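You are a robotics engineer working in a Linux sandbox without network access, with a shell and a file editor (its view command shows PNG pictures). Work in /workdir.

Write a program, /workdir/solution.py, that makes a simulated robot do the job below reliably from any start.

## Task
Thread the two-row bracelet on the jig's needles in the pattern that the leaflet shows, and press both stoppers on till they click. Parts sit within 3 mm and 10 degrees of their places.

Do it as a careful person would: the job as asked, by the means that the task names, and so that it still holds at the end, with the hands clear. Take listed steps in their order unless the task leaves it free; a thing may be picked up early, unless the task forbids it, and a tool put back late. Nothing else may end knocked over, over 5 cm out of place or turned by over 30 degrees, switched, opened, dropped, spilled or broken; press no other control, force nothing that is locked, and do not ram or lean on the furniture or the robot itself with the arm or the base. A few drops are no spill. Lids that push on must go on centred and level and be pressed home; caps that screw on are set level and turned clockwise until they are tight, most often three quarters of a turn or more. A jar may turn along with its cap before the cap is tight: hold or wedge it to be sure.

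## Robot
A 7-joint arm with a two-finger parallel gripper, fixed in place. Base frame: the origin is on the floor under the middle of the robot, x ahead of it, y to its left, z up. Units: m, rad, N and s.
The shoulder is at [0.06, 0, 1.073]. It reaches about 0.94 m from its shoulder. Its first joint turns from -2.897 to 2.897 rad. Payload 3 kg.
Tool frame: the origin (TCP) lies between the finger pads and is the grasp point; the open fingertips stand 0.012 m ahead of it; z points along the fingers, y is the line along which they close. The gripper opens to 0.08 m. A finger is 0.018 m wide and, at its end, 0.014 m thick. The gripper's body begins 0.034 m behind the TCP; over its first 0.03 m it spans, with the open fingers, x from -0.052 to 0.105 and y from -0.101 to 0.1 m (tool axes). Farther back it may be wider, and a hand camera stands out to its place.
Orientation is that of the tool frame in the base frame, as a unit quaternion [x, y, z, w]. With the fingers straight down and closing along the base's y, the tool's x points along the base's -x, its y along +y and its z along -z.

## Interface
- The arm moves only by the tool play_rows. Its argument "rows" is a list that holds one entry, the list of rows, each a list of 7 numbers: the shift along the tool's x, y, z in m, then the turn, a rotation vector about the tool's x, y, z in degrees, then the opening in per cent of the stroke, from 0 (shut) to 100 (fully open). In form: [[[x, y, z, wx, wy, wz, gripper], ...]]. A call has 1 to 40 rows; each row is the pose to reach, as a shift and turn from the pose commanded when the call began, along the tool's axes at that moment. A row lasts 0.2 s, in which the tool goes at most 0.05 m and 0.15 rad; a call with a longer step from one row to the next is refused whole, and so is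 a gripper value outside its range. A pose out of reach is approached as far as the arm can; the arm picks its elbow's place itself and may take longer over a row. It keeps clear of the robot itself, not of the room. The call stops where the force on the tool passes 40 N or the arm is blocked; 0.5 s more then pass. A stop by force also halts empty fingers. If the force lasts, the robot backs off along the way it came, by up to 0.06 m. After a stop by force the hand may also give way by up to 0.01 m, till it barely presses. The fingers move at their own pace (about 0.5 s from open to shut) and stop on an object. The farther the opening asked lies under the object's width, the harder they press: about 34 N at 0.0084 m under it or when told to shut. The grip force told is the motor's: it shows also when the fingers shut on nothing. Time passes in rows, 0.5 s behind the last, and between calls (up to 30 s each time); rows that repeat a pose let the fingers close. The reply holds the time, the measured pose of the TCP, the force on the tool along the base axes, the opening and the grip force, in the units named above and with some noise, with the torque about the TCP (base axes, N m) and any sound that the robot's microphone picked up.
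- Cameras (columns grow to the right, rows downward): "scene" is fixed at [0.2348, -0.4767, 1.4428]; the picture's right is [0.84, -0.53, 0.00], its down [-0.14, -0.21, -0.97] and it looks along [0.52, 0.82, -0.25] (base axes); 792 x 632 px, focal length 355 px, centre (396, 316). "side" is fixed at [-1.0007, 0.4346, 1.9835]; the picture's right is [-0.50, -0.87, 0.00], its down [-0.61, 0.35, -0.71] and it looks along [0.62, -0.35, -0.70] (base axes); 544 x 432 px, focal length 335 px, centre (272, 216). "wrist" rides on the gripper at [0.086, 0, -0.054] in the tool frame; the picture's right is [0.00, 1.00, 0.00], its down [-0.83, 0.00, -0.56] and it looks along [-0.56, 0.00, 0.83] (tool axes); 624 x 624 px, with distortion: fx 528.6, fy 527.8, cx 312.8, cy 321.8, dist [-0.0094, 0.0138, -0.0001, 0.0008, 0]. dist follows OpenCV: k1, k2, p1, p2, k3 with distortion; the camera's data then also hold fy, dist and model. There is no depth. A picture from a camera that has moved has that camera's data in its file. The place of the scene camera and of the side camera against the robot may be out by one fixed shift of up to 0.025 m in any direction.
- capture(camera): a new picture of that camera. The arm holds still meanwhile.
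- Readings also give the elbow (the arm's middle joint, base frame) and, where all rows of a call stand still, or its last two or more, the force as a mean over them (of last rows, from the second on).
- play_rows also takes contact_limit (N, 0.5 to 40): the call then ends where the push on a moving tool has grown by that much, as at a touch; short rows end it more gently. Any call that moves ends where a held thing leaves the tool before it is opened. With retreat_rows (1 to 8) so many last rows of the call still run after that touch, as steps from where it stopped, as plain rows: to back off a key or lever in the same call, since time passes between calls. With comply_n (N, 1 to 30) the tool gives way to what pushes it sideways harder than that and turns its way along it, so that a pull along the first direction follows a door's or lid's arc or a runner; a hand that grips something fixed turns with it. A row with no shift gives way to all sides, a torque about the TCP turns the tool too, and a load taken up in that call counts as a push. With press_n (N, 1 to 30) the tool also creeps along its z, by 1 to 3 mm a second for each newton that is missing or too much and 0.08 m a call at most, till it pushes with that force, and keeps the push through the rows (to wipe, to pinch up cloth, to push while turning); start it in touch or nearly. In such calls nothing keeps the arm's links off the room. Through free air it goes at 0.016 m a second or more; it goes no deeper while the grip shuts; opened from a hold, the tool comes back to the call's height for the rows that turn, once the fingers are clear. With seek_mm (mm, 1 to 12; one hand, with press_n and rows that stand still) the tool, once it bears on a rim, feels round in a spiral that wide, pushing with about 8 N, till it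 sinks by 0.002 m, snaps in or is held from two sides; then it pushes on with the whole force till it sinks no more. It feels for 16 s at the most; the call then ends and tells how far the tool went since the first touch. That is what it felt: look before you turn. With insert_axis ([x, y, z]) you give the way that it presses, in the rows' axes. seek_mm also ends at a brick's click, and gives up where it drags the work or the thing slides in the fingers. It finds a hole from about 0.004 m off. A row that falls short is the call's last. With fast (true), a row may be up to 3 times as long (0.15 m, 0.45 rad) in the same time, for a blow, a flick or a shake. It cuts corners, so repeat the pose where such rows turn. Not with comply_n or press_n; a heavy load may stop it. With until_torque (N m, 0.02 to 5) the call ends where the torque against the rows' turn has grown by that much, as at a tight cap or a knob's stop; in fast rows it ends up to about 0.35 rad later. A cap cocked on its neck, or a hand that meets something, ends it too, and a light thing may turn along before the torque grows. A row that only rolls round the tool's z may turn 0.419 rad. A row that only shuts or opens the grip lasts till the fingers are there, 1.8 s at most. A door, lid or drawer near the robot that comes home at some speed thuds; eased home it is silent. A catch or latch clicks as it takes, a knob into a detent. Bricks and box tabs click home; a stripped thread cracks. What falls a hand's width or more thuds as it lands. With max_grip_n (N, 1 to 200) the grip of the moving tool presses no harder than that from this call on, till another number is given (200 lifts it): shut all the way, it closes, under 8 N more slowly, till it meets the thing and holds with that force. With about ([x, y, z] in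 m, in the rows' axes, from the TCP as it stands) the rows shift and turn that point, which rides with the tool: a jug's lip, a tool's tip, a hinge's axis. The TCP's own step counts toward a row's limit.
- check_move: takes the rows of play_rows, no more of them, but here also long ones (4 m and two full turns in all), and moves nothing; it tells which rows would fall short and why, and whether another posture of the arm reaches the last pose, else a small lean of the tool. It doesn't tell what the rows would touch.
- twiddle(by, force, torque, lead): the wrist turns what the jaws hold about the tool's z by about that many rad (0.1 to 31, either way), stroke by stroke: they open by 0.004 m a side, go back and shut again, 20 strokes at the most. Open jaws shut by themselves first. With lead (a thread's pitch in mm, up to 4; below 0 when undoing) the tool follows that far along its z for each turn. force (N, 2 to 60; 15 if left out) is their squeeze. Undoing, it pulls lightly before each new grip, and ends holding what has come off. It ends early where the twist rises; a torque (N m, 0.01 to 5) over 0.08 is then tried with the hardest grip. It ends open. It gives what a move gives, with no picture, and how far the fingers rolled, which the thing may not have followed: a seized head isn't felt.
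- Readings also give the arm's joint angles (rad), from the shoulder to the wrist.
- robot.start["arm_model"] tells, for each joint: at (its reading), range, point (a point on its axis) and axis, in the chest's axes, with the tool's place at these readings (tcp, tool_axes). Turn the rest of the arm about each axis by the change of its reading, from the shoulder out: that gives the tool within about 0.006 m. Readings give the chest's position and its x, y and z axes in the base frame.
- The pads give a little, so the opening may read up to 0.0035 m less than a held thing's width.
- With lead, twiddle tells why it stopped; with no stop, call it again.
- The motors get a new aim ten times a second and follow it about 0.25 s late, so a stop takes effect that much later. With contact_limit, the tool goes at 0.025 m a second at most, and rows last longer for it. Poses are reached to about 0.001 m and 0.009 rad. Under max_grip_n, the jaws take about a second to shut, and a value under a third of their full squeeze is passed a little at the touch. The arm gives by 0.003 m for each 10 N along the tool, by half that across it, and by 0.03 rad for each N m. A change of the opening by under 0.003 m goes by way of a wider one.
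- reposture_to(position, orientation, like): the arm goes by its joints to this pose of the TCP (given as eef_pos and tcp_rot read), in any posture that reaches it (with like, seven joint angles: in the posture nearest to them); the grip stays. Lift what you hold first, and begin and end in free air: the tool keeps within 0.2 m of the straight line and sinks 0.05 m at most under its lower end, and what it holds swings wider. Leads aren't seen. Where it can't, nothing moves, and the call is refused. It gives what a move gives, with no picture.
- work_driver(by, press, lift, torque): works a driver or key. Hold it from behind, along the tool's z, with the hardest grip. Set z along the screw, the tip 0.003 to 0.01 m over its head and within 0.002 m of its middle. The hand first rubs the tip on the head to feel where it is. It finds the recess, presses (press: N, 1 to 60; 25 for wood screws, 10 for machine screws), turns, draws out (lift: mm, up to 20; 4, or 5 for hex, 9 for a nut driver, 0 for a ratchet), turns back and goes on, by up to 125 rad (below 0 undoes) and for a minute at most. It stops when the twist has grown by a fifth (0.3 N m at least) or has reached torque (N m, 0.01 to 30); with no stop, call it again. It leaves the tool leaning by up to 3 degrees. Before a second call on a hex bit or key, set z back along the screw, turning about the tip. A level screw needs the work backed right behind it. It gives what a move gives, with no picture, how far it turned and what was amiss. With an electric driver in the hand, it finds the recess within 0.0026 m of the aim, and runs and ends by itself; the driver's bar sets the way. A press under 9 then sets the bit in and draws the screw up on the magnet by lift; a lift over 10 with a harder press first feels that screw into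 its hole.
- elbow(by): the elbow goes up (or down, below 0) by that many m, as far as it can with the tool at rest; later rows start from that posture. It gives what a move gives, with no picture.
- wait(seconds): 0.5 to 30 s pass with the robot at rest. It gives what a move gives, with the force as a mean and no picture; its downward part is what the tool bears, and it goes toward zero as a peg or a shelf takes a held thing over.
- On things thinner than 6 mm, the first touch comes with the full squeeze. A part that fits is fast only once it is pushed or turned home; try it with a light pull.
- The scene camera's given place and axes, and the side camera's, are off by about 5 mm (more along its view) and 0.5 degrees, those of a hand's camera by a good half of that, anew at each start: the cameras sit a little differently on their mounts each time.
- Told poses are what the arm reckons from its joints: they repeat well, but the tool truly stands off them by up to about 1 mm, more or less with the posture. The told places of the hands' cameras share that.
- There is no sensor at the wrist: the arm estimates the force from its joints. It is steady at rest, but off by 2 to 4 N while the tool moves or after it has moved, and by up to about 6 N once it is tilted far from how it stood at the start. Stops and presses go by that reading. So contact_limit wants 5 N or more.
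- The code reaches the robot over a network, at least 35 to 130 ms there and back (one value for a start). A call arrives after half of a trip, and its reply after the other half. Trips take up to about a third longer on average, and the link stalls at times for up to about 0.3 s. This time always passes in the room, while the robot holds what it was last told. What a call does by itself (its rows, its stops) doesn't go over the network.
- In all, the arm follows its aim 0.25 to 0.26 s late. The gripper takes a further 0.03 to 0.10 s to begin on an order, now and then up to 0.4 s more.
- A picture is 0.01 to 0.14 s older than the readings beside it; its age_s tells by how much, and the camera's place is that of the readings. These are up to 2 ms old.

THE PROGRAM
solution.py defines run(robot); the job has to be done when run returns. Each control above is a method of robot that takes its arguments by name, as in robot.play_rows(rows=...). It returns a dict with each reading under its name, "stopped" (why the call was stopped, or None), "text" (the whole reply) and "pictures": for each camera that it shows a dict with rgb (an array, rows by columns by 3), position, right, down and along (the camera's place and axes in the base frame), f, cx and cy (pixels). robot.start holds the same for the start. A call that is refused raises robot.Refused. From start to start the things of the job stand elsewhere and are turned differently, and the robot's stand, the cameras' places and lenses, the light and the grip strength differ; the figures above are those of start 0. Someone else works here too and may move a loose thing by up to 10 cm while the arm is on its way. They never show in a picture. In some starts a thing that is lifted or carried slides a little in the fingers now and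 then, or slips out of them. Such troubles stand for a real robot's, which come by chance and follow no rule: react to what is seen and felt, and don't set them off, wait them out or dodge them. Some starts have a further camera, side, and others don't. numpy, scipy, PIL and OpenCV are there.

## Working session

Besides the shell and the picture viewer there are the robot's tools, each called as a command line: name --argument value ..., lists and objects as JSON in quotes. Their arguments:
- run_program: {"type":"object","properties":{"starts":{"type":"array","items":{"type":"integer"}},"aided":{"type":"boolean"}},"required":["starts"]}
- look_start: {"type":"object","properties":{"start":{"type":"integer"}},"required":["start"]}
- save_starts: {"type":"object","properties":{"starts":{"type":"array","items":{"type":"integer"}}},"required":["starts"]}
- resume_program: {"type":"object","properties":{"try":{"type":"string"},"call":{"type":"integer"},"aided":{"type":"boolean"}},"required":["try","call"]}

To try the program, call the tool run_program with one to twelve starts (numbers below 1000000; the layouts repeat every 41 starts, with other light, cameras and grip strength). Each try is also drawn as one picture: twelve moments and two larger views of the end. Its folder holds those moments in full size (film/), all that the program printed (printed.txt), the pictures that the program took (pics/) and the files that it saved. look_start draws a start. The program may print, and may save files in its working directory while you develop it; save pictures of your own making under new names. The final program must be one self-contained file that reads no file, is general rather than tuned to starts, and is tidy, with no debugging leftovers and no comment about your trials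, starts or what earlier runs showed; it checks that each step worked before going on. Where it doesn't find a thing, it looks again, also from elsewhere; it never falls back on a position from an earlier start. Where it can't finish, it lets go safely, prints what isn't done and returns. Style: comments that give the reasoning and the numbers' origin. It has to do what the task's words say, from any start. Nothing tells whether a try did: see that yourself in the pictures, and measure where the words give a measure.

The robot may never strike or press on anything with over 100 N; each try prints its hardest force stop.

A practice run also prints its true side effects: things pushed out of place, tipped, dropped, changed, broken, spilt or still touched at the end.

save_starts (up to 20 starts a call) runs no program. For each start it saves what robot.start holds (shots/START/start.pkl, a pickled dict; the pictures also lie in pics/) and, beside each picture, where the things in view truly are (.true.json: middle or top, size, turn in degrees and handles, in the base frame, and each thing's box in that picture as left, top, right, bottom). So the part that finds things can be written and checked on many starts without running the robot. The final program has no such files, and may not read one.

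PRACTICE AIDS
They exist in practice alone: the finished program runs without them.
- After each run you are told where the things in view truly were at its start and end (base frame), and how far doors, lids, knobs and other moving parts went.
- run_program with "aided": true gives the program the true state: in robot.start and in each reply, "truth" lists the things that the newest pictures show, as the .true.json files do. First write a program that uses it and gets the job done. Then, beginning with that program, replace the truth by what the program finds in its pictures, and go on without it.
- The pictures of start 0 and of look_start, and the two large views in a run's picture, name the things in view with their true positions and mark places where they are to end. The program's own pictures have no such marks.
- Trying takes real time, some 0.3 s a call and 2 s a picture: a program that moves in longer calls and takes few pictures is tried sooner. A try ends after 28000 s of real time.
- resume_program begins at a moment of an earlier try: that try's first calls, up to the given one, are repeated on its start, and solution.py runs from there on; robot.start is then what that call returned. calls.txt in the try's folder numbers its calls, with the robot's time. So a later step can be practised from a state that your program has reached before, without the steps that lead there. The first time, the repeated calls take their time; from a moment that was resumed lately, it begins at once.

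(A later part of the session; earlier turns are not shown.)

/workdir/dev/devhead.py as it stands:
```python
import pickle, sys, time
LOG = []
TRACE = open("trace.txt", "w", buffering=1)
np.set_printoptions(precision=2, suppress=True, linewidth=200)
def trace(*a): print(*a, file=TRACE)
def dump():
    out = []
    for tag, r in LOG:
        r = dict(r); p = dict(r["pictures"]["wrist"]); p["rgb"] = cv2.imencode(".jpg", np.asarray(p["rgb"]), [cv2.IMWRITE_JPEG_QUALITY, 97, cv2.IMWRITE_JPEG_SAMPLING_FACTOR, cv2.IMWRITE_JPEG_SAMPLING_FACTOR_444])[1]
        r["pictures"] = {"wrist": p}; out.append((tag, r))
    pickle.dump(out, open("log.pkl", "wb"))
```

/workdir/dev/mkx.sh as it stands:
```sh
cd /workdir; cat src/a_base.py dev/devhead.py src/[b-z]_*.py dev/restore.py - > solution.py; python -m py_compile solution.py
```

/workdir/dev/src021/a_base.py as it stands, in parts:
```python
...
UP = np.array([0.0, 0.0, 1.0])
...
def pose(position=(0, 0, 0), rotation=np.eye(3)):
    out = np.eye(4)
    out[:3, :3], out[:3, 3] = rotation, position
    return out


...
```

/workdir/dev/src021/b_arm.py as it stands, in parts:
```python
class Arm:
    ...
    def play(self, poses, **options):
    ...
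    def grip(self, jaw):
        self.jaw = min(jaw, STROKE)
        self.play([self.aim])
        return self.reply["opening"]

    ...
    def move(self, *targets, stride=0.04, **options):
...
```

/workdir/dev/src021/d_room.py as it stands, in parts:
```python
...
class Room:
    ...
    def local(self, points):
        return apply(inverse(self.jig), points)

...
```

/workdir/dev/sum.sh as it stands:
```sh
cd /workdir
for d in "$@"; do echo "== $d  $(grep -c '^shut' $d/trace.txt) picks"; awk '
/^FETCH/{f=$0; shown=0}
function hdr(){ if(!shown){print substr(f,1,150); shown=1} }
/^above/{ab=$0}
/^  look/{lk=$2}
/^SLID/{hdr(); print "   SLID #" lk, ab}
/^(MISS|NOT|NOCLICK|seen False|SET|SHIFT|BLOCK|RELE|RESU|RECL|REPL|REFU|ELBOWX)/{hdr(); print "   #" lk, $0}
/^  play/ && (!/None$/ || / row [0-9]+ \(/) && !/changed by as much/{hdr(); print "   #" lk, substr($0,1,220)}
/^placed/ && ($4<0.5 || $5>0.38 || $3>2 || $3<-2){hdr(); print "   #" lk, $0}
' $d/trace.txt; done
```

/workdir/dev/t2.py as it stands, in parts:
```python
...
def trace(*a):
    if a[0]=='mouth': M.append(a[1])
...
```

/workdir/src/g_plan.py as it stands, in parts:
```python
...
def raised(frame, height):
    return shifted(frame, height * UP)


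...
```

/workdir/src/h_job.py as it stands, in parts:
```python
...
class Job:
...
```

run_program --starts '[16,17,18,20,21,22]' --aided true

```text
start 16: the program ran to its end; ended at 686 s after 482 calls; force stops 0; side effects: none; picture: runs/024_start16/film.png
truly, at the start (base frame, m): end bar middle [0.76, -0.201, 0.745], turned 145.0 degrees; teal barrel bead middle [0.557, 0.171, 0.747], turned 116.0 degrees; cream barrel bead middle [0.613, 0.329, 0.751], turned -5.0 degrees; spacer bar middle [0.723, -0.093, 0.744], turned 51.0 degrees; cream barrel bead middle [0.74, 0.313, 0.747], turned -67.0 degrees; orange barrel bead middle [0.465, 0.068, 0.747], turned -39.0 degrees; spacer bar middle [0.525, 0.089, 0.744], turned 153.0 degrees; orange barrel bead middle [0.656, 0.462, 0.751], turned -22.0 degrees; teal barrel bead middle [0.578, 0.515, 0.751], turned 103.0 degrees; teal barrel bead middle [0.46, 0.127, 0.747], turned -79.0 degrees; orange barrel bead middle [0.519, 0.297, 0.751], turned -93.0 degrees; spacer bar middle [0.689, -0.315, 0.744], turned -173.0 degrees; orange barrel bead middle [0.749, 0.369, 0.747], turned -158.0 degrees; cream barrel bead middle [0.473, 0.22, 0.747], turned -62.0 degrees; spacer bar middle [0.593, -0.001, 0.744], turned 153.0 degrees; cream barrel bead middle [0.719, 0.525, 0.747], turned -21.0 degrees
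truly, at the end (base frame, m): end bar middle [0.609, 0.106, 0.896], turned -90.0 degrees; teal barrel bead middle [0.609, 0.096, 0.883], turned -111.0 degrees; cream barrel bead middle [0.609, 0.096, 0.777], turned -5.0 degrees; spacer bar middle [0.609, 0.106, 0.849], turned 89.0 degrees; cream barrel bead middle [0.609, 0.096, 0.861], turned 14.0 degrees; orange barrel bead middle [0.609, 0.096, 0.8], turned -38.0 degrees; spacer bar middle [0.609, 0.106, 0.789], turned -90.0 degrees; orange barrel bead middle [0.61, 0.117, 0.823], turned 58.0 degrees; teal barrel bead middle [0.609, 0.116, 0.777], turned 103.0 degrees; teal barrel bead middle [0.609, 0.097, 0.823], turned -78.0 degrees; orange barrel bead middle [0.609, 0.116, 0.861], turned -94.0 degrees; spacer bar middle [0.609, 0.106, 0.872], turned 91.0 degrees; orange barrel bead middle [0.609, 0.097, 0.838], turned -172.0 degrees; cream barrel bead middle [0.609, 0.116, 0.8], turned -65.0 degrees; spacer bar middle [0.61, 0.106, 0.811], turned 90.0 degrees; cream barrel bead middle [0.609, 0.116, 0.883], turned 34.0 degrees
The bracelet is threaded and both stoppers have clicked.

start 17: the program ran to its end; ended at 686 s after 508 calls; force stops 0; side effects: none; picture: runs/024_start17/film.png
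truly, at the start (base frame, m): end bar middle [0.569, -0.343, 0.749], turned 165.0 degrees; teal barrel bead middle [0.419, 0.116, 0.747], turned 32.0 degrees; cream barrel bead middle [0.738, 0.389, 0.747], turned 3.0 degrees; spacer bar middle [0.503, -0.149, 0.748], turned -98.0 degrees; cream barrel bead middle [0.564, 0.39, 0.751], turned -118.0 degrees; orange barrel bead middle [0.52, 0.024, 0.747], turned 172.0 degrees; spacer bar middle [0.493, 0.105, 0.744], turned 87.0 degrees; orange barrel bead middle [0.695, 0.507, 0.747], turned 54.0 degrees; teal barrel bead middle [0.694, 0.262, 0.747], turned 83.0 degrees; teal barrel bead middle [0.439, 0.147, 0.747], turned 46.0 degrees; orange barrel bead middle [0.445, 0.472, 0.747], turned -137.0 degrees; spacer bar middle [0.489, -0.098, 0.744], turned -98.0 degrees; orange barrel bead middle [0.704, 0.324, 0.747], turned 109.0 degrees; cream barrel bead middle [0.717, 0.452, 0.747], turned 143.0 degrees; spacer bar middle [0.422, -0.201, 0.744], turned -68.0 degrees; cream barrel bead middle [0.548, 0.23, 0.751], turned -19.0 degrees
truly, at the end (base frame, m): end bar middle [0.574, 0.07, 0.765], turned 90.0 degrees; teal barrel bead middle [0.574, 0.081, 0.838], turned 12.0 degrees; cream barrel bead middle [0.574, 0.061, 0.861], turned 20.0 degrees; spacer bar middle [0.574, 0.07, 0.872], turned -90.0 degrees; cream barrel bead middle [0.575, 0.081, 0.8], turned -94.0 degrees; orange barrel bead middle [0.573, 0.061, 0.838], turned -98.0 degrees; spacer bar middle [0.574, 0.071, 0.811], turned 90.0 degrees; orange barrel bead middle [0.574, 0.081, 0.861], turned 100.0 degrees; teal barrel bead middle [0.574, 0.06, 0.883], turned 155.0 degrees; teal barrel bead middle [0.574, 0.061, 0.823], turned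 47.0 degrees; orange barrel bead middle [0.574, 0.08, 0.823], turned -160.0 degrees; spacer bar middle [0.574, 0.07, 0.849], turned -90.0 degrees; orange barrel bead middle [0.574, 0.061, 0.8], turned 89.0 degrees; cream barrel bead middle [0.574, 0.081, 0.883], turned -171.0 degrees; spacer bar middle [0.574, 0.071, 0.789], turned -90.0 degrees; cream barrel bead middle [0.574, 0.061, 0.777], turned -20.0 degrees
The bracelet is threaded and both stoppers have clicked.

start 18: the program ran to its end; ended at 671 s after 486 calls; force stops 0; side effects: none; picture: runs/024_start18/film.png
truly, at the start (base frame, m): end bar middle [0.553, 0.128, 0.749], turned 149.0 degrees; teal barrel bead middle [0.355, 0.618, 0.747], turned -88.0 degrees; cream barrel bead middle [0.048, 0.551, 0.747], turned -126.0 degrees; spacer bar middle [0.669, 0.085, 0.748], turned 65.0 degrees; cream barrel bead middle [0.424, 0.319, 0.747], turned -142.0 degrees; orange barrel bead middle [0.283, 0.353, 0.747], turned -73.0 degrees; spacer bar middle [0.337, 0.346, 0.744], turned 161.0 degrees; orange barrel bead middle [0.309, 0.676, 0.747], turned -143.0 degrees; teal barrel bead middle [0.128, 0.554, 0.751], turned 66.0 degrees; teal barrel bead middle [0.205, 0.578, 0.751], turned -36.0 degrees; orange barrel bead middle [0.141, 0.457, 0.747], turned 14.0 degrees; spacer bar middle [0.625, 0.361, 0.744], turned 150.0 degrees; orange barrel bead middle [0.081, 0.686, 0.747], turned 131.0 degrees; cream barrel bead middle [0.195, 0.783, 0.747], turned 48.0 degrees; spacer bar middle [0.313, 0.296, 0.744], turned -122.0 degrees; cream barrel bead middle [0.225, 0.38, 0.747], turned -176.0 degrees
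truly, at the end (base frame, m): end bar middle [0.406, 0.406, 0.896], turned 135.0 degrees; teal barrel bead middle [0.399, 0.413, 0.838], turned -23.0 degrees; cream barrel bead middle [0.414, 0.399, 0.777], turned -126.0 degrees; spacer bar middle [0.406, 0.406, 0.811], turned 135.0 degrees; cream barrel bead middle [0.413, 0.399, 0.861], turned -109.0 degrees; orange barrel bead middle [0.413, 0.399, 0.838], turned -88.0 degrees; spacer bar middle [0.405, 0.405, 0.872], turned 135.0 degrees; orange barrel bead middle [0.399, 0.413, 0.861], turned -159.0 degrees; teal barrel bead middle [0.413, 0.399, 0.883], turned 156.0 degrees; teal barrel bead middle [0.399, 0.413, 0.777], turned -35.0 degrees; orange barrel bead middle [0.398, 0.413, 0.823], turned 13.0 degrees; spacer bar middle [0.406, 0.406, 0.849], turned 134.0 degrees; orange barrel bead middle [0.413, 0.399, 0.8], turned 130.0 degrees; cream barrel bead middle [0.399, 0.412, 0.883], turned 93.0 degrees; spacer bar middle [0.406, 0.406, 0.789], turned -45.0 degrees; cream barrel bead middle [0.398, 0.412, 0.8], turned -175.0 degrees
The bracelet is threaded and both stoppers have clicked.

start 20: the program ran to its end; ended at 663 s after 479 calls; force stops 0; side effects: none; picture: runs/024_start20/film.png
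truly, at the start (base frame, m): end bar middle [0.484, -0.093, 0.749], turned -114.0 degrees; teal barrel bead middle [0.281, 0.363, 0.747], turned -123.0 degrees; cream barrel bead middle [0.313, 0.285, 0.747], turned -24.0 degrees; spacer bar middle [0.389, -0.226, 0.744], turned -144.0 degrees; cream barrel bead middle [0.408, 0.518, 0.751], turned 156.0 degrees; orange barrel bead middle [0.294, 0.502, 0.747], turned -116.0 degrees; spacer bar middle [0.285, -0.03, 0.744], turned -72.0 degrees; orange barrel bead middle [0.576, 0.588, 0.747], turned 36.0 degrees; teal barrel bead middle [0.551, 0.629, 0.747], turned -143.0 degrees; teal barrel bead middle [0.336, 0.656, 0.747], turned 147.0 degrees; orange barrel bead middle [0.419, 0.653, 0.747], turned -101.0 degrees; spacer bar middle [0.365, -0.1, 0.748], turned -26.0 degrees; orange barrel bead middle [0.586, 0.523, 0.747], turned -59.0 degrees; cream barrel bead middle [0.345, 0.533, 0.751], turned -20.0 degrees; spacer bar middle [0.594, -0.036, 0.744], turned 158.0 degrees; cream barrel bead middle [0.281, 0.587, 0.747], turned -158.0 degrees
truly, at the end (base frame, m): end bar middle [0.433, 0.213, 0.896], turned 90.0 degrees; cream barrel bead middle [0.432, 0.223, 0.8], turned -24.0 degrees; spacer bar middle [0.432, 0.213, 0.789], turned -90.0 degrees; orange barrel bead middle [0.432, 0.203, 0.838], turned -46.0 degrees; spacer bar middle [0.433, 0.213, 0.872], turned -90.0 degrees; orange barrel bead middle [0.432, 0.223, 0.861], turned 80.0 degrees; teal barrel bead middle [0.432, 0.202, 0.883], turned -99.0 degrees; teal barrel bead middle [0.432, 0.221, 0.777], turned 148.0 degrees; spacer bar middle [0.432, 0.212, 0.811], turned -90.0 degrees; orange barrel bead middle [0.432, 0.222, 0.823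], turned -27.0 degrees; cream barrel bead middle [0.432, 0.223, 0.883], turned 60.0 degrees; spacer bar middle [0.432, 0.213, 0.849], turned 90.0 degrees; cream barrel bead middle [0.432, 0.202, 0.861], turned -158.0 degrees; teal barrel bead middle [0.433, 0.223, 0.838], turned -112.0 degrees; end bar middle [0.432, 0.211, 0.765], turned -90.0 degrees; bead stopper middle [0.432, 0.222, 0.909], turned -108.0 degrees
The bracelet is threaded and both stoppers have clicked.

start 21: the program ran to its end; ended at 696 s after 490 calls; force stops 0; side effects: none; picture: runs/024_start21/film.png
truly, at the start (base frame, m): end bar middle [0.517, -0.14, 0.749], turned -68.0 degrees; cream barrel bead middle [0.358, 0.476, 0.747], turned 23.0 degrees; spacer bar middle [0.586, -0.203, 0.744], turned 95.0 degrees; cream barrel bead middle [0.343, 0.203, 0.747], turned -106.0 degrees; orange barrel bead middle [0.369, 0.131, 0.747], turned -176.0 degrees; spacer bar middle [0.515, -0.208, 0.748], turned -79.0 degrees; teal barrel bead middle [0.342, 0.382, 0.747], turned -100.0 degrees; teal barrel bead middle [0.632, 0.37, 0.747], turned -115.0 degrees; orange barrel bead middle [0.613, 0.312, 0.747], turned 145.0 degrees; spacer bar middle [0.357, -0.103, 0.744], turned -41.0 degrees; orange barrel bead middle [0.43, 0.113, 0.747], turned 99.0 degrees; cream barrel bead middle [0.342, 0.305, 0.747], turned -77.0 degrees; spacer bar middle [0.367, 0.069, 0.744], turned -55.0 degrees; cream barrel bead middle [0.463, 0.253, 0.747], turned 7.0 degrees; end bar middle [0.582, -0.293, 0.745], turned 157.0 degrees; bead stopper middle [0.541, 0.031, 0.747], turned 177.0 degrees
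truly, at the end (base frame, m): end bar middle [0.504, 0.141, 0.765], turned -90.0 degrees; teal barrel bead middle [0.503, 0.131, 0.823], turned 23.0 degrees; cream barrel bead middle [0.503, 0.132, 0.861], turned 69.0 degrees; spacer bar middle [0.504, 0.142, 0.872], turned 89.0 degrees; spacer bar middle [0.503, 0.142, 0.789], turned -90.0 degrees; teal barrel bead middle [0.504, 0.132, 0.883], turned 22.0 degrees; orange barrel bead middle [0.503, 0.152, 0.861], turned 175.0 degrees; spacer bar middle [0.503, 0.141, 0.811], turned -90.0 degrees; cream barrel bead middle [0.503, 0.151, 0.883], turned 17.0 degrees; teal barrel bead middle [0.503, 0.152, 0.838], turned 117.0 degrees; end bar middle [0.503, 0.141, 0.896], turned -90.0 degrees; bead stopper middle [0.503, 0.151, 0.909], turned 177.0 degrees; bead stopper middle [0.503, 0.131, 0.909], turned -85.0 degrees; leaflet middle [0.787, 0.141, 0.873], turned -90.0 degrees; pink barrel bead middle [0.483, 0.353, 0.751], turned -90.0 degrees; blue barrel bead middle [0.535, 0.401, 0.751], turned -90.0 degrees
The bracelet is threaded and both stoppers have clicked.

start 22: the program ran to its end; ended at 763 s after 527 calls; force stops 0; side effects: none; picture: runs/024_start22/film.png
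truly, at the start (base frame, m): end bar middle [0.469, 0.103, 0.745], turned -117.0 degrees; teal barrel bead middle [0.594, 0.105, 0.747], turned -154.0 degrees; cream barrel bead middle [0.642, 0.139, 0.747], turned 153.0 degrees; spacer bar middle [0.588, -0.039, 0.744], turned 25.0 degrees; cream barrel bead middle [0.52, 0.349, 0.751], turned -150.0 degrees; orange barrel bead middle [0.579, 0.38, 0.751], turned 83.0 degrees; spacer bar middle [0.475, -0.109, 0.744], turned 45.0 degrees; orange barrel bead middle [0.499, 0.077, 0.747], turned 41.0 degrees; teal barrel bead middle [0.536, 0.462, 0.747], turned 105.0 degrees; teal barrel bead middle [0.471, 0.027, 0.747], turned -96.0 degrees; orange barrel bead middle [0.525, 0.127, 0.747], turned -110.0 degrees; spacer bar middle [0.511, -0.024, 0.744], turned 18.0 degrees; orange barrel bead middle [0.727, 0.46, 0.747], turned -141.0 degrees; cream barrel bead middle [0.46, 0.264, 0.747], turned -28.0 degrees; spacer bar middle [0.632, -0.409, 0.744], turned 57.0 degrees; cream barrel bead middle [0.557, 0.067, 0.747], turned 59.0 degrees
truly, at the end (base frame, m): end bar middle [0.61, 0.035, 0.896], turned -90.0 degrees; teal barrel bead middle [0.609, 0.046, 0.838], turned -122.0 degrees; cream barrel bead middle [0.61, 0.025, 0.861], turned 138.0 degrees; spacer bar middle [0.609, 0.035, 0.872], turned 87.0 degrees; cream barrel bead middle [0.609, 0.046, 0.8], turned -69.0 degrees; orange barrel bead middle [0.61, 0.025, 0.8], turned 89.0 degrees; spacer bar middle [0.61, 0.035, 0.811], turned 90.0 degrees; orange barrel bead middle [0.61, 0.026, 0.838], turned 16.0 degrees; teal barrel bead middle [0.61, 0.046, 0.777], turned 107.0 degrees; teal barrel bead middle [0.609, 0.026, 0.823], turned -96.0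 degrees; orange barrel bead middle [0.61, 0.045, 0.823], turned -112.0 degrees; spacer bar middle [0.609, 0.035, 0.789], turned 91.0 degrees; orange barrel bead middle [0.609, 0.045, 0.861], turned -94.0 degrees; cream barrel bead middle [0.609, 0.026, 0.777], turned -29.0 degrees; spacer bar middle [0.609, 0.036, 0.849], turned 91.0 degrees; cream barrel bead middle [0.61, 0.045, 0.883], turned 144.0 degrees
The bracelet is threaded and both stoppers have clicked.
```

```bash
cd /workdir && sh dev/sum.sh runs/024_*
```

```text
== runs/024_start16  20 picks
FETCH spacer [ 114.47 -199.01    4.  ] yaw=-49 pitch=0 skew=-10 w=12 aside=9.0 lift=0 slack=4.0 gap=4.4 body=26 reach=123 cost=2.3
   #76 SHIFT orange [-90.36 190.58  11.43] [25.98 15.    0.  ]
== runs/024_start17  20 picks
FETCH end [-137.97  -98.39    5.  ] yaw=-11 pitch=0 skew=0 w=14 aside=0.0 lift=0 slack=6.0 gap=17.1 body=31 reach=80 cost=0.1
   #18 BLOCK gone [-0.   -0.16 -0.46] 0.04
FETCH teal [120.99 190.77   7.43] yaw=-70 pitch=0 skew=0 w=17 aside=0.0 lift=0 slack=6.0 gap=28.1 body=28 reach=108 cost=0.4
   #103 RESURVEY end
== runs/024_start18  20 picks
FETCH end [-136.05 -330.15    5.  ] yaw=52 pitch=0 skew=0 w=14 aside=0.0 lift=0 slack=6.0 gap=7.3 body=31 reach=27 cost=0.3
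   #19 BLOCK gone [ 0.   -0.44 -0.67] -0.01
FETCH end [-135.62 -329.72    5.  ] yaw=52 pitch=0 skew=0 w=14 aside=0.0 lift=0 slack=6.0 gap=6.7 body=31 reach=27 cost=0.3
   #20 seen False [-135.62 -329.72    5.  ] 0.82 0.95 True
== runs/024_start20  20 picks
FETCH stopper [-67.54 -30.86   7.  ] yaw=-85 pitch=-16 skew=0 w=14 aside=1.5 lift=0 slack=6.0 gap=15.2 body=20 reach=22 cost=2.9
   #114   play 18 [432.4 201.3 937.7] [46.2 68.3 87.4] [2.2, 0.9, 1.9] 0.0128 639.6  row 3 (row 3: the arm would meet the robot's body; short by 0.036 m and 0.0 rad) None
== runs/024_start21  20 picks
FETCH teal [129.79 228.49   7.43] yaw=-75 pitch=0 skew=0 w=17 aside=0.0 lift=0 slack=6.0 gap=38.5 body=24 reach=97 cost=0.4
   #58 BLOCK gone [-0.    0.24  0.78] 0.06
FETCH teal [ 19.22 404.43   7.43] yaw=0 pitch=0 skew=0 w=17 aside=3.0 lift=0 slack=6.0 gap=4.3 body=31 reach=80 cost=0.4
   SLID #62 above [0.01 0.   2.75] 0.0
FETCH teal [130.32 228.48   7.43] yaw=-75 pitch=0 skew=0 w=17 aside=0.0 lift=0 slack=6.0 gap=39.0 body=24 reach=97 cost=0.4
   #99 seen False [130.32 228.48   7.43] 0.9 0.93 True
FETCH teal [188.72 246.69   7.43] yaw=-135 pitch=-8 skew=0 w=17 aside=0.0 lift=0 slack=6.0 gap=955.1 body=19 reach=33 cost=1.9
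   SLID #103 above [ 0.24 -0.01  1.69] 0.0
FETCH end [  76.48 -435.01    5.  ] yaw=-123 pitch=-8 skew=-10 w=14 aside=2.3 lift=0 slack=6.0 gap=21.3 body=23 reach=111 cost=2.3
   SLID #108 above [ 0.29 -0.01  2.12] 2.2
== runs/024_start22  20 picks
FETCH teal [145.91 335.04   7.43] yaw=-20 pitch=-8 skew=0 w=17 aside=0.0 lift=0 slack=6.0 gap=955.1 body=27 reach=26 cost=0.8
   #63 BLOCK gone [ 0.   -0.28  0.19] -0.01
FETCH teal [145.86 335.07   7.43] yaw=-20 pitch=-8 skew=0 w=17 aside=0.0 lift=0 slack=6.0 gap=955.1 body=27 reach=26 cost=0.8
   #64 seen False [145.86 335.07   7.43] 0.88 0.94 True
   #64 SHIFT teal [-15.62  69.94   7.43] [ 0. 30.  0.]
FETCH cream [ 32.97 103.56   7.43] yaw=15 pitch=16 skew=0 w=17 aside=0.0 lift=0 slack=6.0 gap=6.7 body=20 reach=126 cost=1.9
   #91 SHIFT spacer [-21.88 -74.23   4.  ] [-25.98 -15.     0.  ]
FETCH cream [-52.82  31.5    7.43] yaw=-85 pitch=-24 skew=0 w=17 aside=0.0 lift=0 slack=6.0 gap=2.3 body=11 reach=105 cost=6.7
   #103 RESURVEY teal
```

run_program --starts '[23,24,25,26,27,6]' --aided true

```text
start 23: the program ran to its end; ended at 708 s after 514 calls; force stops 0; side effects: none; picture: runs/025_start23/film.png
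truly, at the start (base frame, m): end bar middle [0.634, -0.102, 0.745], turned -10.0 degrees; teal barrel bead middle [0.39, 0.197, 0.747], turned -17.0 degrees; cream barrel bead middle [0.447, 0.465, 0.751], turned -117.0 degrees; spacer bar middle [0.4, 0.105, 0.744], turned -177.0 degrees; cream barrel bead middle [0.369, 0.575, 0.747], turned -53.0 degrees; orange barrel bead middle [0.496, 0.498, 0.751], turned -146.0 degrees; spacer bar middle [0.515, -0.068, 0.748], turned 29.0 degrees; orange barrel bead middle [0.37, 0.442, 0.747], turned 169.0 degrees; teal barrel bead middle [0.416, 0.16, 0.747], turned 110.0 degrees; teal barrel bead middle [0.44, 0.518, 0.751], turned -142.0 degrees; orange barrel bead middle [0.471, 0.588, 0.747], turned 95.0 degrees; spacer bar middle [0.368, -0.028, 0.744], turned 28.0 degrees; orange barrel bead middle [0.509, 0.457, 0.751], turned 111.0 degrees; cream barrel bead middle [0.583, 0.572, 0.747], turned -148.0 degrees; spacer bar middle [0.483, 0.046, 0.744], turned 143.0 degrees; cream barrel bead middle [0.52, 0.555, 0.747], turned 35.0 degrees
truly, at the end (base frame, m): end bar middle [0.503, 0.141, 0.765], turned 91.0 degrees; cream barrel bead middle [0.502, 0.132, 0.777], turned -115.0 degrees; spacer bar middle [0.503, 0.141, 0.811], turned -90.0 degrees; cream barrel bead middle [0.503, 0.131, 0.861], turned -53.0 degrees; spacer bar middle [0.502, 0.142, 0.789], turned 89.0 degrees; orange barrel bead middle [0.502, 0.151, 0.861], turned -111.0 degrees; orange barrel bead middle [0.502, 0.132, 0.838], turned 95.0 degrees; spacer bar middle [0.503, 0.142, 0.849], turned 89.0 degrees; cream barrel bead middle [0.503, 0.152, 0.883], turned -104.0 degrees; spacer bar middle [0.504, 0.142, 0.872], turned 90.0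 degrees; cream barrel bead middle [0.503, 0.151, 0.8], turned 35.0 degrees; teal barrel bead middle [0.503, 0.131, 0.883], turned -137.0 degrees; end bar middle [0.503, 0.141, 0.896], turned 90.0 degrees; bead stopper middle [0.503, 0.152, 0.909], turned -114.0 degrees; bead stopper middle [0.503, 0.132, 0.909], turned -90.0 degrees; leaflet middle [0.787, 0.142, 0.873], turned -90.0 degrees
The bracelet is threaded and both stoppers have clicked.

start 24: the program ran to its end; ended at 650 s after 477 calls; force stops 0; side effects: none; picture: runs/025_start24/film.png
truly, at the start (base frame, m): end bar middle [0.421, -0.179, 0.745], turned 19.0 degrees; teal barrel bead middle [0.634, 0.33, 0.751], turned -154.0 degrees; cream barrel bead middle [0.419, 0.278, 0.747], turned 46.0 degrees; spacer bar middle [0.732, -0.105, 0.744], turned -91.0 degrees; cream barrel bead middle [0.496, 0.351, 0.751], turned 150.0 degrees; orange barrel bead middle [0.486, 0.18, 0.747], turned 36.0 degrees; spacer bar middle [0.427, 0.123, 0.744], turned 17.0 degrees; orange barrel bead middle [0.448, 0.361, 0.747], turned -96.0 degrees; teal barrel bead middle [0.469, 0.576, 0.747], turned -20.0 degrees; teal barrel bead middle [0.705, 0.495, 0.747], turned -30.0 degrees; orange barrel bead middle [0.413, 0.377, 0.747], turned -42.0 degrees; spacer bar middle [0.704, -0.234, 0.744], turned -33.0 degrees; orange barrel bead middle [0.527, 0.523, 0.751], turned -27.0 degrees; cream barrel bead middle [0.717, 0.352, 0.747], turned -150.0 degrees; spacer bar middle [0.598, -0.295, 0.744], turned -82.0 degrees; cream barrel bead middle [0.693, 0.553, 0.747], turned 168.0 degrees
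truly, at the end (base frame, m): end bar middle [0.574, 0.142, 0.765], turned 90.0 degrees; teal barrel bead middle [0.574, 0.132, 0.883], turned -65.0 degrees; cream barrel bead middle [0.573, 0.132, 0.777], turned 46.0 degrees; spacer bar middle [0.573, 0.141, 0.872], turned -90.0 degrees; cream barrel bead middle [0.573, 0.151, 0.8], turned -151.0 degrees; orange barrel bead middle [0.573, 0.132, 0.838], turned 131.0 degrees; spacer bar middle [0.573, 0.142, 0.789], turned 90.0 degrees; orange barrel bead middle [0.573, 0.151, 0.823], turned -7.0 degrees; teal barrel bead middle [0.573, 0.152, 0.777], turned -21.0 degrees; teal barrel bead middle [0.573, 0.152, 0.838], turned -26.0 degrees; orange barrel bead middle [0.574, 0.132, 0.8], turned -58.0 degrees; spacer bar middle [0.574, 0.141, 0.849], turned 90.0 degrees; orange barrel bead middle [0.574, 0.152, 0.861], turned -27.0 degrees; cream barrel bead middle [0.573, 0.132, 0.861], turned -55.0 degrees; spacer bar middle [0.574, 0.141, 0.811], turned -91.0 degrees; cream barrel bead middle [0.573, 0.152, 0.883], turned -147.0 degrees
The bracelet is threaded and both stoppers have clicked.

start 25: the program ran to its end; ended at 654 s after 476 calls; force stops 0; side effects: none; picture: runs/025_start25/film.png
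truly, at the start (base frame, m): end bar middle [0.58, -0.032, 0.745], turned 128.0 degrees; teal barrel bead middle [0.741, 0.326, 0.747], turned -102.0 degrees; cream barrel bead middle [0.55, 0.272, 0.751], turned 26.0 degrees; spacer bar middle [0.502, 0.063, 0.744], turned 138.0 degrees; cream barrel bead middle [0.803, 0.413, 0.747], turned 100.0 degrees; orange barrel bead middle [0.539, 0.151, 0.747], turned -30.0 degrees; spacer bar middle [0.488, -0.232, 0.744], turned 128.0 degrees; orange barrel bead middle [0.493, 0.174, 0.747], turned -45.0 degrees; teal barrel bead middle [0.773, 0.285, 0.747], turned -88.0 degrees; teal barrel bead middle [0.483, 0.503, 0.747], turned -128.0 degrees; orange barrel bead middle [0.504, 0.425, 0.747], turned -14.0 degrees; spacer bar middle [0.632, -0.355, 0.744], turned 32.0 degrees; orange barrel bead middle [0.62, 0.231, 0.751], turned 65.0 degrees; cream barrel bead middle [0.61, 0.146, 0.747], turned -70.0 degrees; spacer bar middle [0.545, 0.036, 0.744], turned 75.0 degrees; cream barrel bead middle [0.497, 0.117, 0.747], turned 90.0 degrees
truly, at the end (base frame, m): end bar middle [0.645, 0.07, 0.765], turned 92.0 degrees; teal barrel bead middle [0.645, 0.08, 0.838], turned -30.0 degrees; cream barrel bead middle [0.645, 0.08, 0.8], turned -65.0 degrees; spacer bar middle [0.645, 0.07, 0.811], turned 90.0 degrees; cream barrel bead middle [0.645, 0.08, 0.883], turned 0.0 degrees; orange barrel bead middle [0.644, 0.061, 0.838], turned -28.0 degrees; spacer bar middle [0.645, 0.07, 0.789], turned 90.0 degrees; orange barrel bead middle [0.644, 0.081, 0.823], turned -45.0 degrees; teal barrel bead middle [0.645, 0.061, 0.883], turned -13.0 degrees; teal barrel bead middle [0.645, 0.061, 0.823], turned -126.0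 degrees; orange barrel bead middle [0.644, 0.08, 0.861], turned -78.0 degrees; spacer bar middle [0.645, 0.071, 0.849], turned 90.0 degrees; orange barrel bead middle [0.644, 0.06, 0.8], turned 66.0 degrees; cream barrel bead middle [0.645, 0.06, 0.861], turned 86.0 degrees; spacer bar middle [0.644, 0.071, 0.872], turned 90.0 degrees; cream barrel bead middle [0.645, 0.06, 0.777], turned 90.0 degrees
The bracelet is threaded and both stoppers have clicked.

start 26: the program ran to its end; ended at 689 s after 485 calls; force stops 0; side effects: none; picture: runs/025_start26/film.png
truly, at the start (base frame, m): end bar middle [0.496, -0.009, 0.745], turned -82.0 degrees; teal barrel bead middle [0.463, 0.266, 0.747], turned -141.0 degrees; cream barrel bead middle [0.54, 0.484, 0.747], turned 39.0 degrees; spacer bar middle [0.441, 0.111, 0.744], turned -43.0 degrees; cream barrel bead middle [0.772, 0.261, 0.747], turned 39.0 degrees; orange barrel bead middle [0.745, 0.444, 0.747], turned -128.0 degrees; spacer bar middle [0.46, -0.155, 0.744], turned 46.0 degrees; orange barrel bead middle [0.462, 0.042, 0.747], turned 45.0 degrees; teal barrel bead middle [0.526, 0.127, 0.747], turned 107.0 degrees; teal barrel bead middle [0.615, 0.471, 0.747], turned -65.0 degrees; orange barrel bead middle [0.572, 0.449, 0.747], turned -11.0 degrees; spacer bar middle [0.637, -0.272, 0.748], turned -172.0 degrees; orange barrel bead middle [0.467, 0.446, 0.747], turned -76.0 degrees; cream barrel bead middle [0.555, 0.216, 0.751], turned -178.0 degrees; spacer bar middle [0.731, -0.183, 0.744], turned -151.0 degrees; cream barrel bead middle [0.499, 0.079, 0.747], turned 110.0 degrees
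truly, at the end (base frame, m): end bar middle [0.609, 0.036, 0.765], turned -94.0 degrees; teal barrel bead middle [0.609, 0.025, 0.823], turned -142.0 degrees; cream barrel bead middle [0.609, 0.046, 0.8], turned 39.0 degrees; spacer bar middle [0.609, 0.035, 0.811], turned -92.0 degrees; cream barrel bead middle [0.61, 0.045, 0.883], turned 150.0 degrees; orange barrel bead middle [0.61, 0.045, 0.861], turned -82.0 degrees; spacer bar middle [0.61, 0.035, 0.789], turned 90.0 degrees; orange barrel bead middle [0.609, 0.026, 0.8], turned 46.0 degrees; teal barrel bead middle [0.609, 0.046, 0.777], turned 111.0 degrees; teal barrel bead middle [0.61, 0.046, 0.838], turned -60.0 degrees; orange barrel bead middle [0.61, 0.046, 0.823], turned -12.0 degrees; spacer bar middle [0.61, 0.036, 0.872], turned -90.0 degrees; orange barrel bead middle [0.609, 0.025, 0.838], turned -73.0 degrees; cream barrel bead middle [0.61, 0.026, 0.777], turned -178.0 degrees; spacer bar middle [0.609, 0.036, 0.849], turned -91.0 degrees; cream barrel bead middle [0.61, 0.025, 0.861], turned 80.0 degrees
The bracelet is threaded and both stoppers have clicked.

start 27: the program ran to its end; ended at 712 s after 512 calls; force stops 0; side effects: none; picture: runs/025_start27/film.png
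truly, at the start (base frame, m): end bar middle [0.362, -0.173, 0.745], turned 51.0 degrees; teal barrel bead middle [0.881, -0.018, 0.747], turned 159.0 degrees; cream barrel bead middle [0.64, 0.152, 0.747], turned 141.0 degrees; spacer bar middle [0.262, -0.384, 0.748], turned -67.0 degrees; cream barrel bead middle [0.575, 0.083, 0.747], turned 59.0 degrees; orange barrel bead middle [0.503, 0.022, 0.747], turned 15.0 degrees; spacer bar middle [0.427, -0.191, 0.744], turned -48.0 degrees; orange barrel bead middle [0.778, 0.135, 0.747], turned -30.0 degrees; teal barrel bead middle [0.765, -0.133, 0.747], turned 51.0 degrees; teal barrel bead middle [0.405, -0.116, 0.747], turned -18.0 degrees; orange barrel bead middle [0.538, -0.123, 0.747], turned -116.0 degrees; spacer bar middle [0.218, -0.305, 0.744], turned -111.0 degrees; orange barrel bead middle [0.706, 0.204, 0.747], turned 21.0 degrees; cream barrel bead middle [0.483, -0.109, 0.747], turned -87.0 degrees; spacer bar middle [0.475, -0.056, 0.744], turned 157.0 degrees; cream barrel bead middle [0.822, -0.076, 0.747], turned 119.0 degrees
truly, at the end (base frame, m): end bar middle [0.506, -0.206, 0.765], turned 45.0 degrees; teal barrel bead middle [0.499, -0.213, 0.883], turned -151.0 degrees; cream barrel bead middle [0.499, -0.213, 0.777], turned 141.0 degrees; spacer bar middle [0.506, -0.206, 0.811], turned -135.0 degrees; cream barrel bead middle [0.513, -0.199, 0.8], turned 59.0 degrees; orange barrel bead middle [0.513, -0.199, 0.823], turned 16.0 degrees; spacer bar middle [0.506, -0.207, 0.872], turned 45.0 degrees; orange barrel bead middle [0.513, -0.199, 0.861], turned -15.0 degrees; teal barrel bead middle [0.499, -0.213, 0.823], turned 135.0 degrees; teal barrel bead middle [0.513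, -0.199, 0.777], turned -20.0 degrees; orange barrel bead middle [0.499, -0.213, 0.838], turned -102.0 degrees; spacer bar middle [0.506, -0.206, 0.789], turned -134.0 degrees; orange barrel bead middle [0.499, -0.213, 0.8], turned 21.0 degrees; cream barrel bead middle [0.513, -0.199, 0.883], turned 15.0 degrees; spacer bar middle [0.506, -0.207, 0.849], turned -136.0 degrees; cream barrel bead middle [0.499, -0.213, 0.861], turned 129.0 degrees
The bracelet is threaded and both stoppers have clicked.

start 6: the program ran to its end; ended at 669 s after 480 calls; force stops 0; side effects: none; picture: runs/025_start6/film.png
truly, at the start (base frame, m): end bar middle [0.634, 0.367, 0.745], turned -172.0 degrees; teal barrel bead middle [0.28, 0.694, 0.747], turned -106.0 degrees; cream barrel bead middle [0.178, 0.807, 0.747], turned -178.0 degrees; spacer bar middle [0.332, 0.28, 0.744], turned 34.0 degrees; cream barrel bead middle [0.151, 0.443, 0.747], turned -132.0 degrees; orange barrel bead middle [0.19, 0.449, 0.747], turned -25.0 degrees; spacer bar middle [0.295, 0.342, 0.744], turned -109.0 degrees; orange barrel bead middle [-0.06, 0.663, 0.747], turned -17.0 degrees; teal barrel bead middle [0.269, 0.442, 0.747], turned 47.0 degrees; teal barrel bead middle [0.22, 0.389, 0.747], turned -89.0 degrees; orange barrel bead middle [0.044, 0.765, 0.747], turned 170.0 degrees; spacer bar middle [0.559, 0.397, 0.744], turned -30.0 degrees; orange barrel bead middle [0.088, 0.645, 0.751], turned -96.0 degrees; cream barrel bead middle [0.25, 0.603, 0.751], turned -109.0 degrees; spacer bar middle [0.285, 0.4, 0.744], turned 164.0 degrees; cream barrel bead middle [0.216, 0.57, 0.751], turned -93.0 degrees
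truly, at the end (base frame, m): end bar middle [0.356, 0.455, 0.896], turned 136.0 degrees; teal barrel bead middle [0.363, 0.449, 0.823], turned -140.0 degrees; cream barrel bead middle [0.362, 0.449, 0.861], turned -113.0 degrees; spacer bar middle [0.356, 0.456, 0.811], turned -45.0 degrees; cream barrel bead middle [0.363, 0.449, 0.777], turned -131.0 degrees; orange barrel bead middle [0.349, 0.463, 0.823], turned -23.0 degrees; spacer bar middle [0.356, 0.456, 0.789], turned -44.0 degrees; orange barrel bead middle [0.363, 0.449, 0.838], turned -19.0 degrees; teal barrel bead middle [0.363, 0.449, 0.883], turned 158.0 degrees; teal barrel bead middle [0.349, 0.463, 0.777], turned -88.0 degrees; orange barrel bead middle [0.349, 0.463, 0.861], turned 149.0 degrees; spacer bar middle [0.356, 0.456, 0.849], turned -45.0 degrees; orange barrel bead middle [0.363, 0.449, 0.8], turned -96.0 degrees; cream barrel bead middle [0.349, 0.464, 0.883], turned -138.0 degrees; spacer bar middle [0.356, 0.455, 0.872], turned 135.0 degrees; cream barrel bead middle [0.349, 0.463, 0.8], turned -93.0 degrees
The bracelet is threaded and both stoppers have clicked.
```

```bash
cd /workdir && sh dev/sum.sh runs/025_*; cp -r src dev/src025
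```

```text
== runs/025_start23  20 picks
FETCH teal [-63.4   67.69   7.43] yaw=-130 pitch=0 skew=0 w=17 aside=0.0 lift=0 slack=6.0 gap=14.7 body=21 reach=46 cost=0.9
   #101 SHIFT end [  97.12 -443.75    5.  ] [-90.   0.   0.]
   #103 seen False [  20.19 -443.59    5.  ] 0.87 0.94 True
   #103 RESURVEY end
FETCH end [  47.16 -442.37    5.  ] yaw=-147 pitch=0 skew=30 w=14 aside=0.0 lift=0 slack=6.0 gap=19.8 body=24 reach=90 cost=3.2
   SLID #114 above [0.   0.   1.54] 0.8
== runs/025_start24  20 picks
== runs/025_start25  20 picks
FETCH orange [-151.69  105.38    7.43] yaw=0 pitch=0 skew=0 w=17 aside=0.0 lift=0 slack=6.0 gap=12.0 body=31 reach=137 cost=0.0
   #56 placed orange 0.3 0.78 0.4
== runs/025_start26  20 picks
FETCH cream [164.3  226.14   7.43] yaw=-110 pitch=-8 skew=0 w=17 aside=0.0 lift=0 slack=6.0 gap=955.1 body=21 reach=55 cost=1.4
   #96 SHIFT teal [ 64.67 378.17  11.42] [-25.98 -15.     0.  ]
== runs/025_start27  20 picks
FETCH orange [-48.49 434.36   7.43] yaw=0 pitch=0 skew=0 w=17 aside=0.0 lift=0 slack=6.0 gap=31.3 body=31 reach=63 cost=0.0
   #45 BLOCK gone [-0.   -0.37  0.15] 0.04
FETCH orange [-48.62 434.01   7.43] yaw=0 pitch=0 skew=0 w=17 aside=0.0 lift=0 slack=6.0 gap=31.0 body=43 reach=63 cost=0.0
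   #81 seen False [-48.62 434.01   7.43] 0.88 0.94 True
   #81 RESURVEY orange
== runs/025_start6  20 picks
FETCH spacer [ 100.81 -184.32    4.  ] yaw=-76 pitch=0 skew=0 w=39 aside=0.0 lift=0 slack=6.0 gap=14.9 body=26 reach=136 cost=1.9
   SLID #76 above [-0.   -0.01  1.6 ] 1.3
FETCH spacer [-89.29  12.32   4.  ] yaw=29 pitch=16 skew=0 w=12 aside=-6.8 lift=0 slack=6.0 gap=13.2 body=19 reach=121 cost=2.5
   SLID #91 above [-0.93  0.01  3.22] 2.1
```

```bash
cd /workdir && for d in runs/020_start1 runs/023_start12; do echo == $d; grep -B9 -A40 "RELEASED by itself" $d/trace.txt | grep -v "^  look" | grep -E "^FETCH|^new|^RELE|left the tool|^toppled" | cut -c1-200 | head -8; done; grep -B12 "RELEASED by" runs/023_start8/trace.txt | cut -c1-200 | grep -E "FETCH|play"; grep -A3 -B3 "left the tool" runs/023_start8/calls.txt | cut -c1-300
```

```text
== runs/020_start1
  play 13 [574.3  70.2 933.1] [232.8   1.  -22.2] [0.4, 0.5, -0.2] 0.0 699.4   stopped in row 7: the held thing left the tool; the commanded pose is now the measured one
RELEASED by itself spacer
new spacer [  -2.13 -253.25    8.  ] 0.89 0.94
FETCH spacer [  -2.39 -253.84    8.  ] yaw=0 pitch=0 skew=0 w=12 aside=0.0 lift=0 slack=6.0 gap=36.1 body=34 reach=95 cost=0.0
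== runs/023_start12
  play 16 [538.2  34.4 933.7] [ 305.4 -136.3    8.3] [0.2, 1.9, 4.0] 0.0 572.4   stopped in row 7: the held thing left the tool; the commanded pose is now the measured one
RELEASED by itself end
new end [ 170.45 -310.71    5.  ] 0.77 0.94
FETCH end [ 170.45 -310.71    5.  ] yaw=-169 pitch=-8 skew=20 w=14 aside=2.3 lift=0 slack=6.0 gap=952.7 body=15 reach=52 cost=4.5
  play 18 [300.8 212.5 857.2] [-0.3  0.3  1. ] [0.2, 0.1, -0.7] 0.0259 623.0   None
  play 2 [300.5 212.4 779.2] [0.6 0.  0.4] [0.3, 1.0, -1.3] 0.0259 626.0   None
  play 7 [300.5 212.4 757.2] [ 0.4 -0.4  0.4] [0.7, 1.1, -0.3] 0.0259 627.9   None
  play 1 [300.9 212.9 757. ] [0.6 0.2 0.2] [0.6, 1.1, -0.5] 0.0131 630.1   None
  play 13 [248.4 462.4 935.2] [196.6 128.2 -18.4] [0.2, 2.9, -2.7] 0.0 633.2   stopped in row 7: the held thing left the tool; the commanded pose is now the measured one
```

```bash
cd /workdir && cat > dev/drops.py <<'E'
_enter = Job.enter
DICE = None
def enter(job, y):
    global DICE
    arm = job.arm
    if DICE is None:
        DICE = np.random.default_rng(int(abs(job.room.jig[0, 3]) * 1e6) + SEED)
    if DICE.random() < CHANCE.get(job.held.kind, CHANCE["bead"]) and len(DROPS) < MOST:
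        start = arm.aim
        arm.move(raised(start, 0.08))
        way = DICE.normal(size=2); way /= np.linalg.norm(way)
        tilt = np.radians(DICE.uniform(3, 22))
        top = pose(start[:3, 3] + UP * DICE.uniform(0.15, 0.2), start[:3, :3] @ Rotation.from_rotvec([*(way * tilt), 0]).as_matrix())
        arm.move(raised(top, -0.03))
        arm.jaw = 0.03
        arm.play([top])
        arm.grip(0)
        DROPS.append(job.held.kind)
        trace("RELEASED test", job.held.kind, job.room.local(start[:3, 3]) * 1e3)
        arm.move(raised(start, 0.2))
    return _enter(job, y)
Job.enter = enter
DROPS = []
_withdraw = Job.withdraw
def withdraw(job):
    print(DROPS)
    _withdraw(job)
Job.withdraw = withdraw
E
sh dev/mkx.sh <<E
SEED=1; MOST=6; CHANCE={"bead":0.2,"stopper":0.5,"spacer":0.3,"end":0.3}
$(cat dev/drops.py)
E
```

```text
(no output)
```

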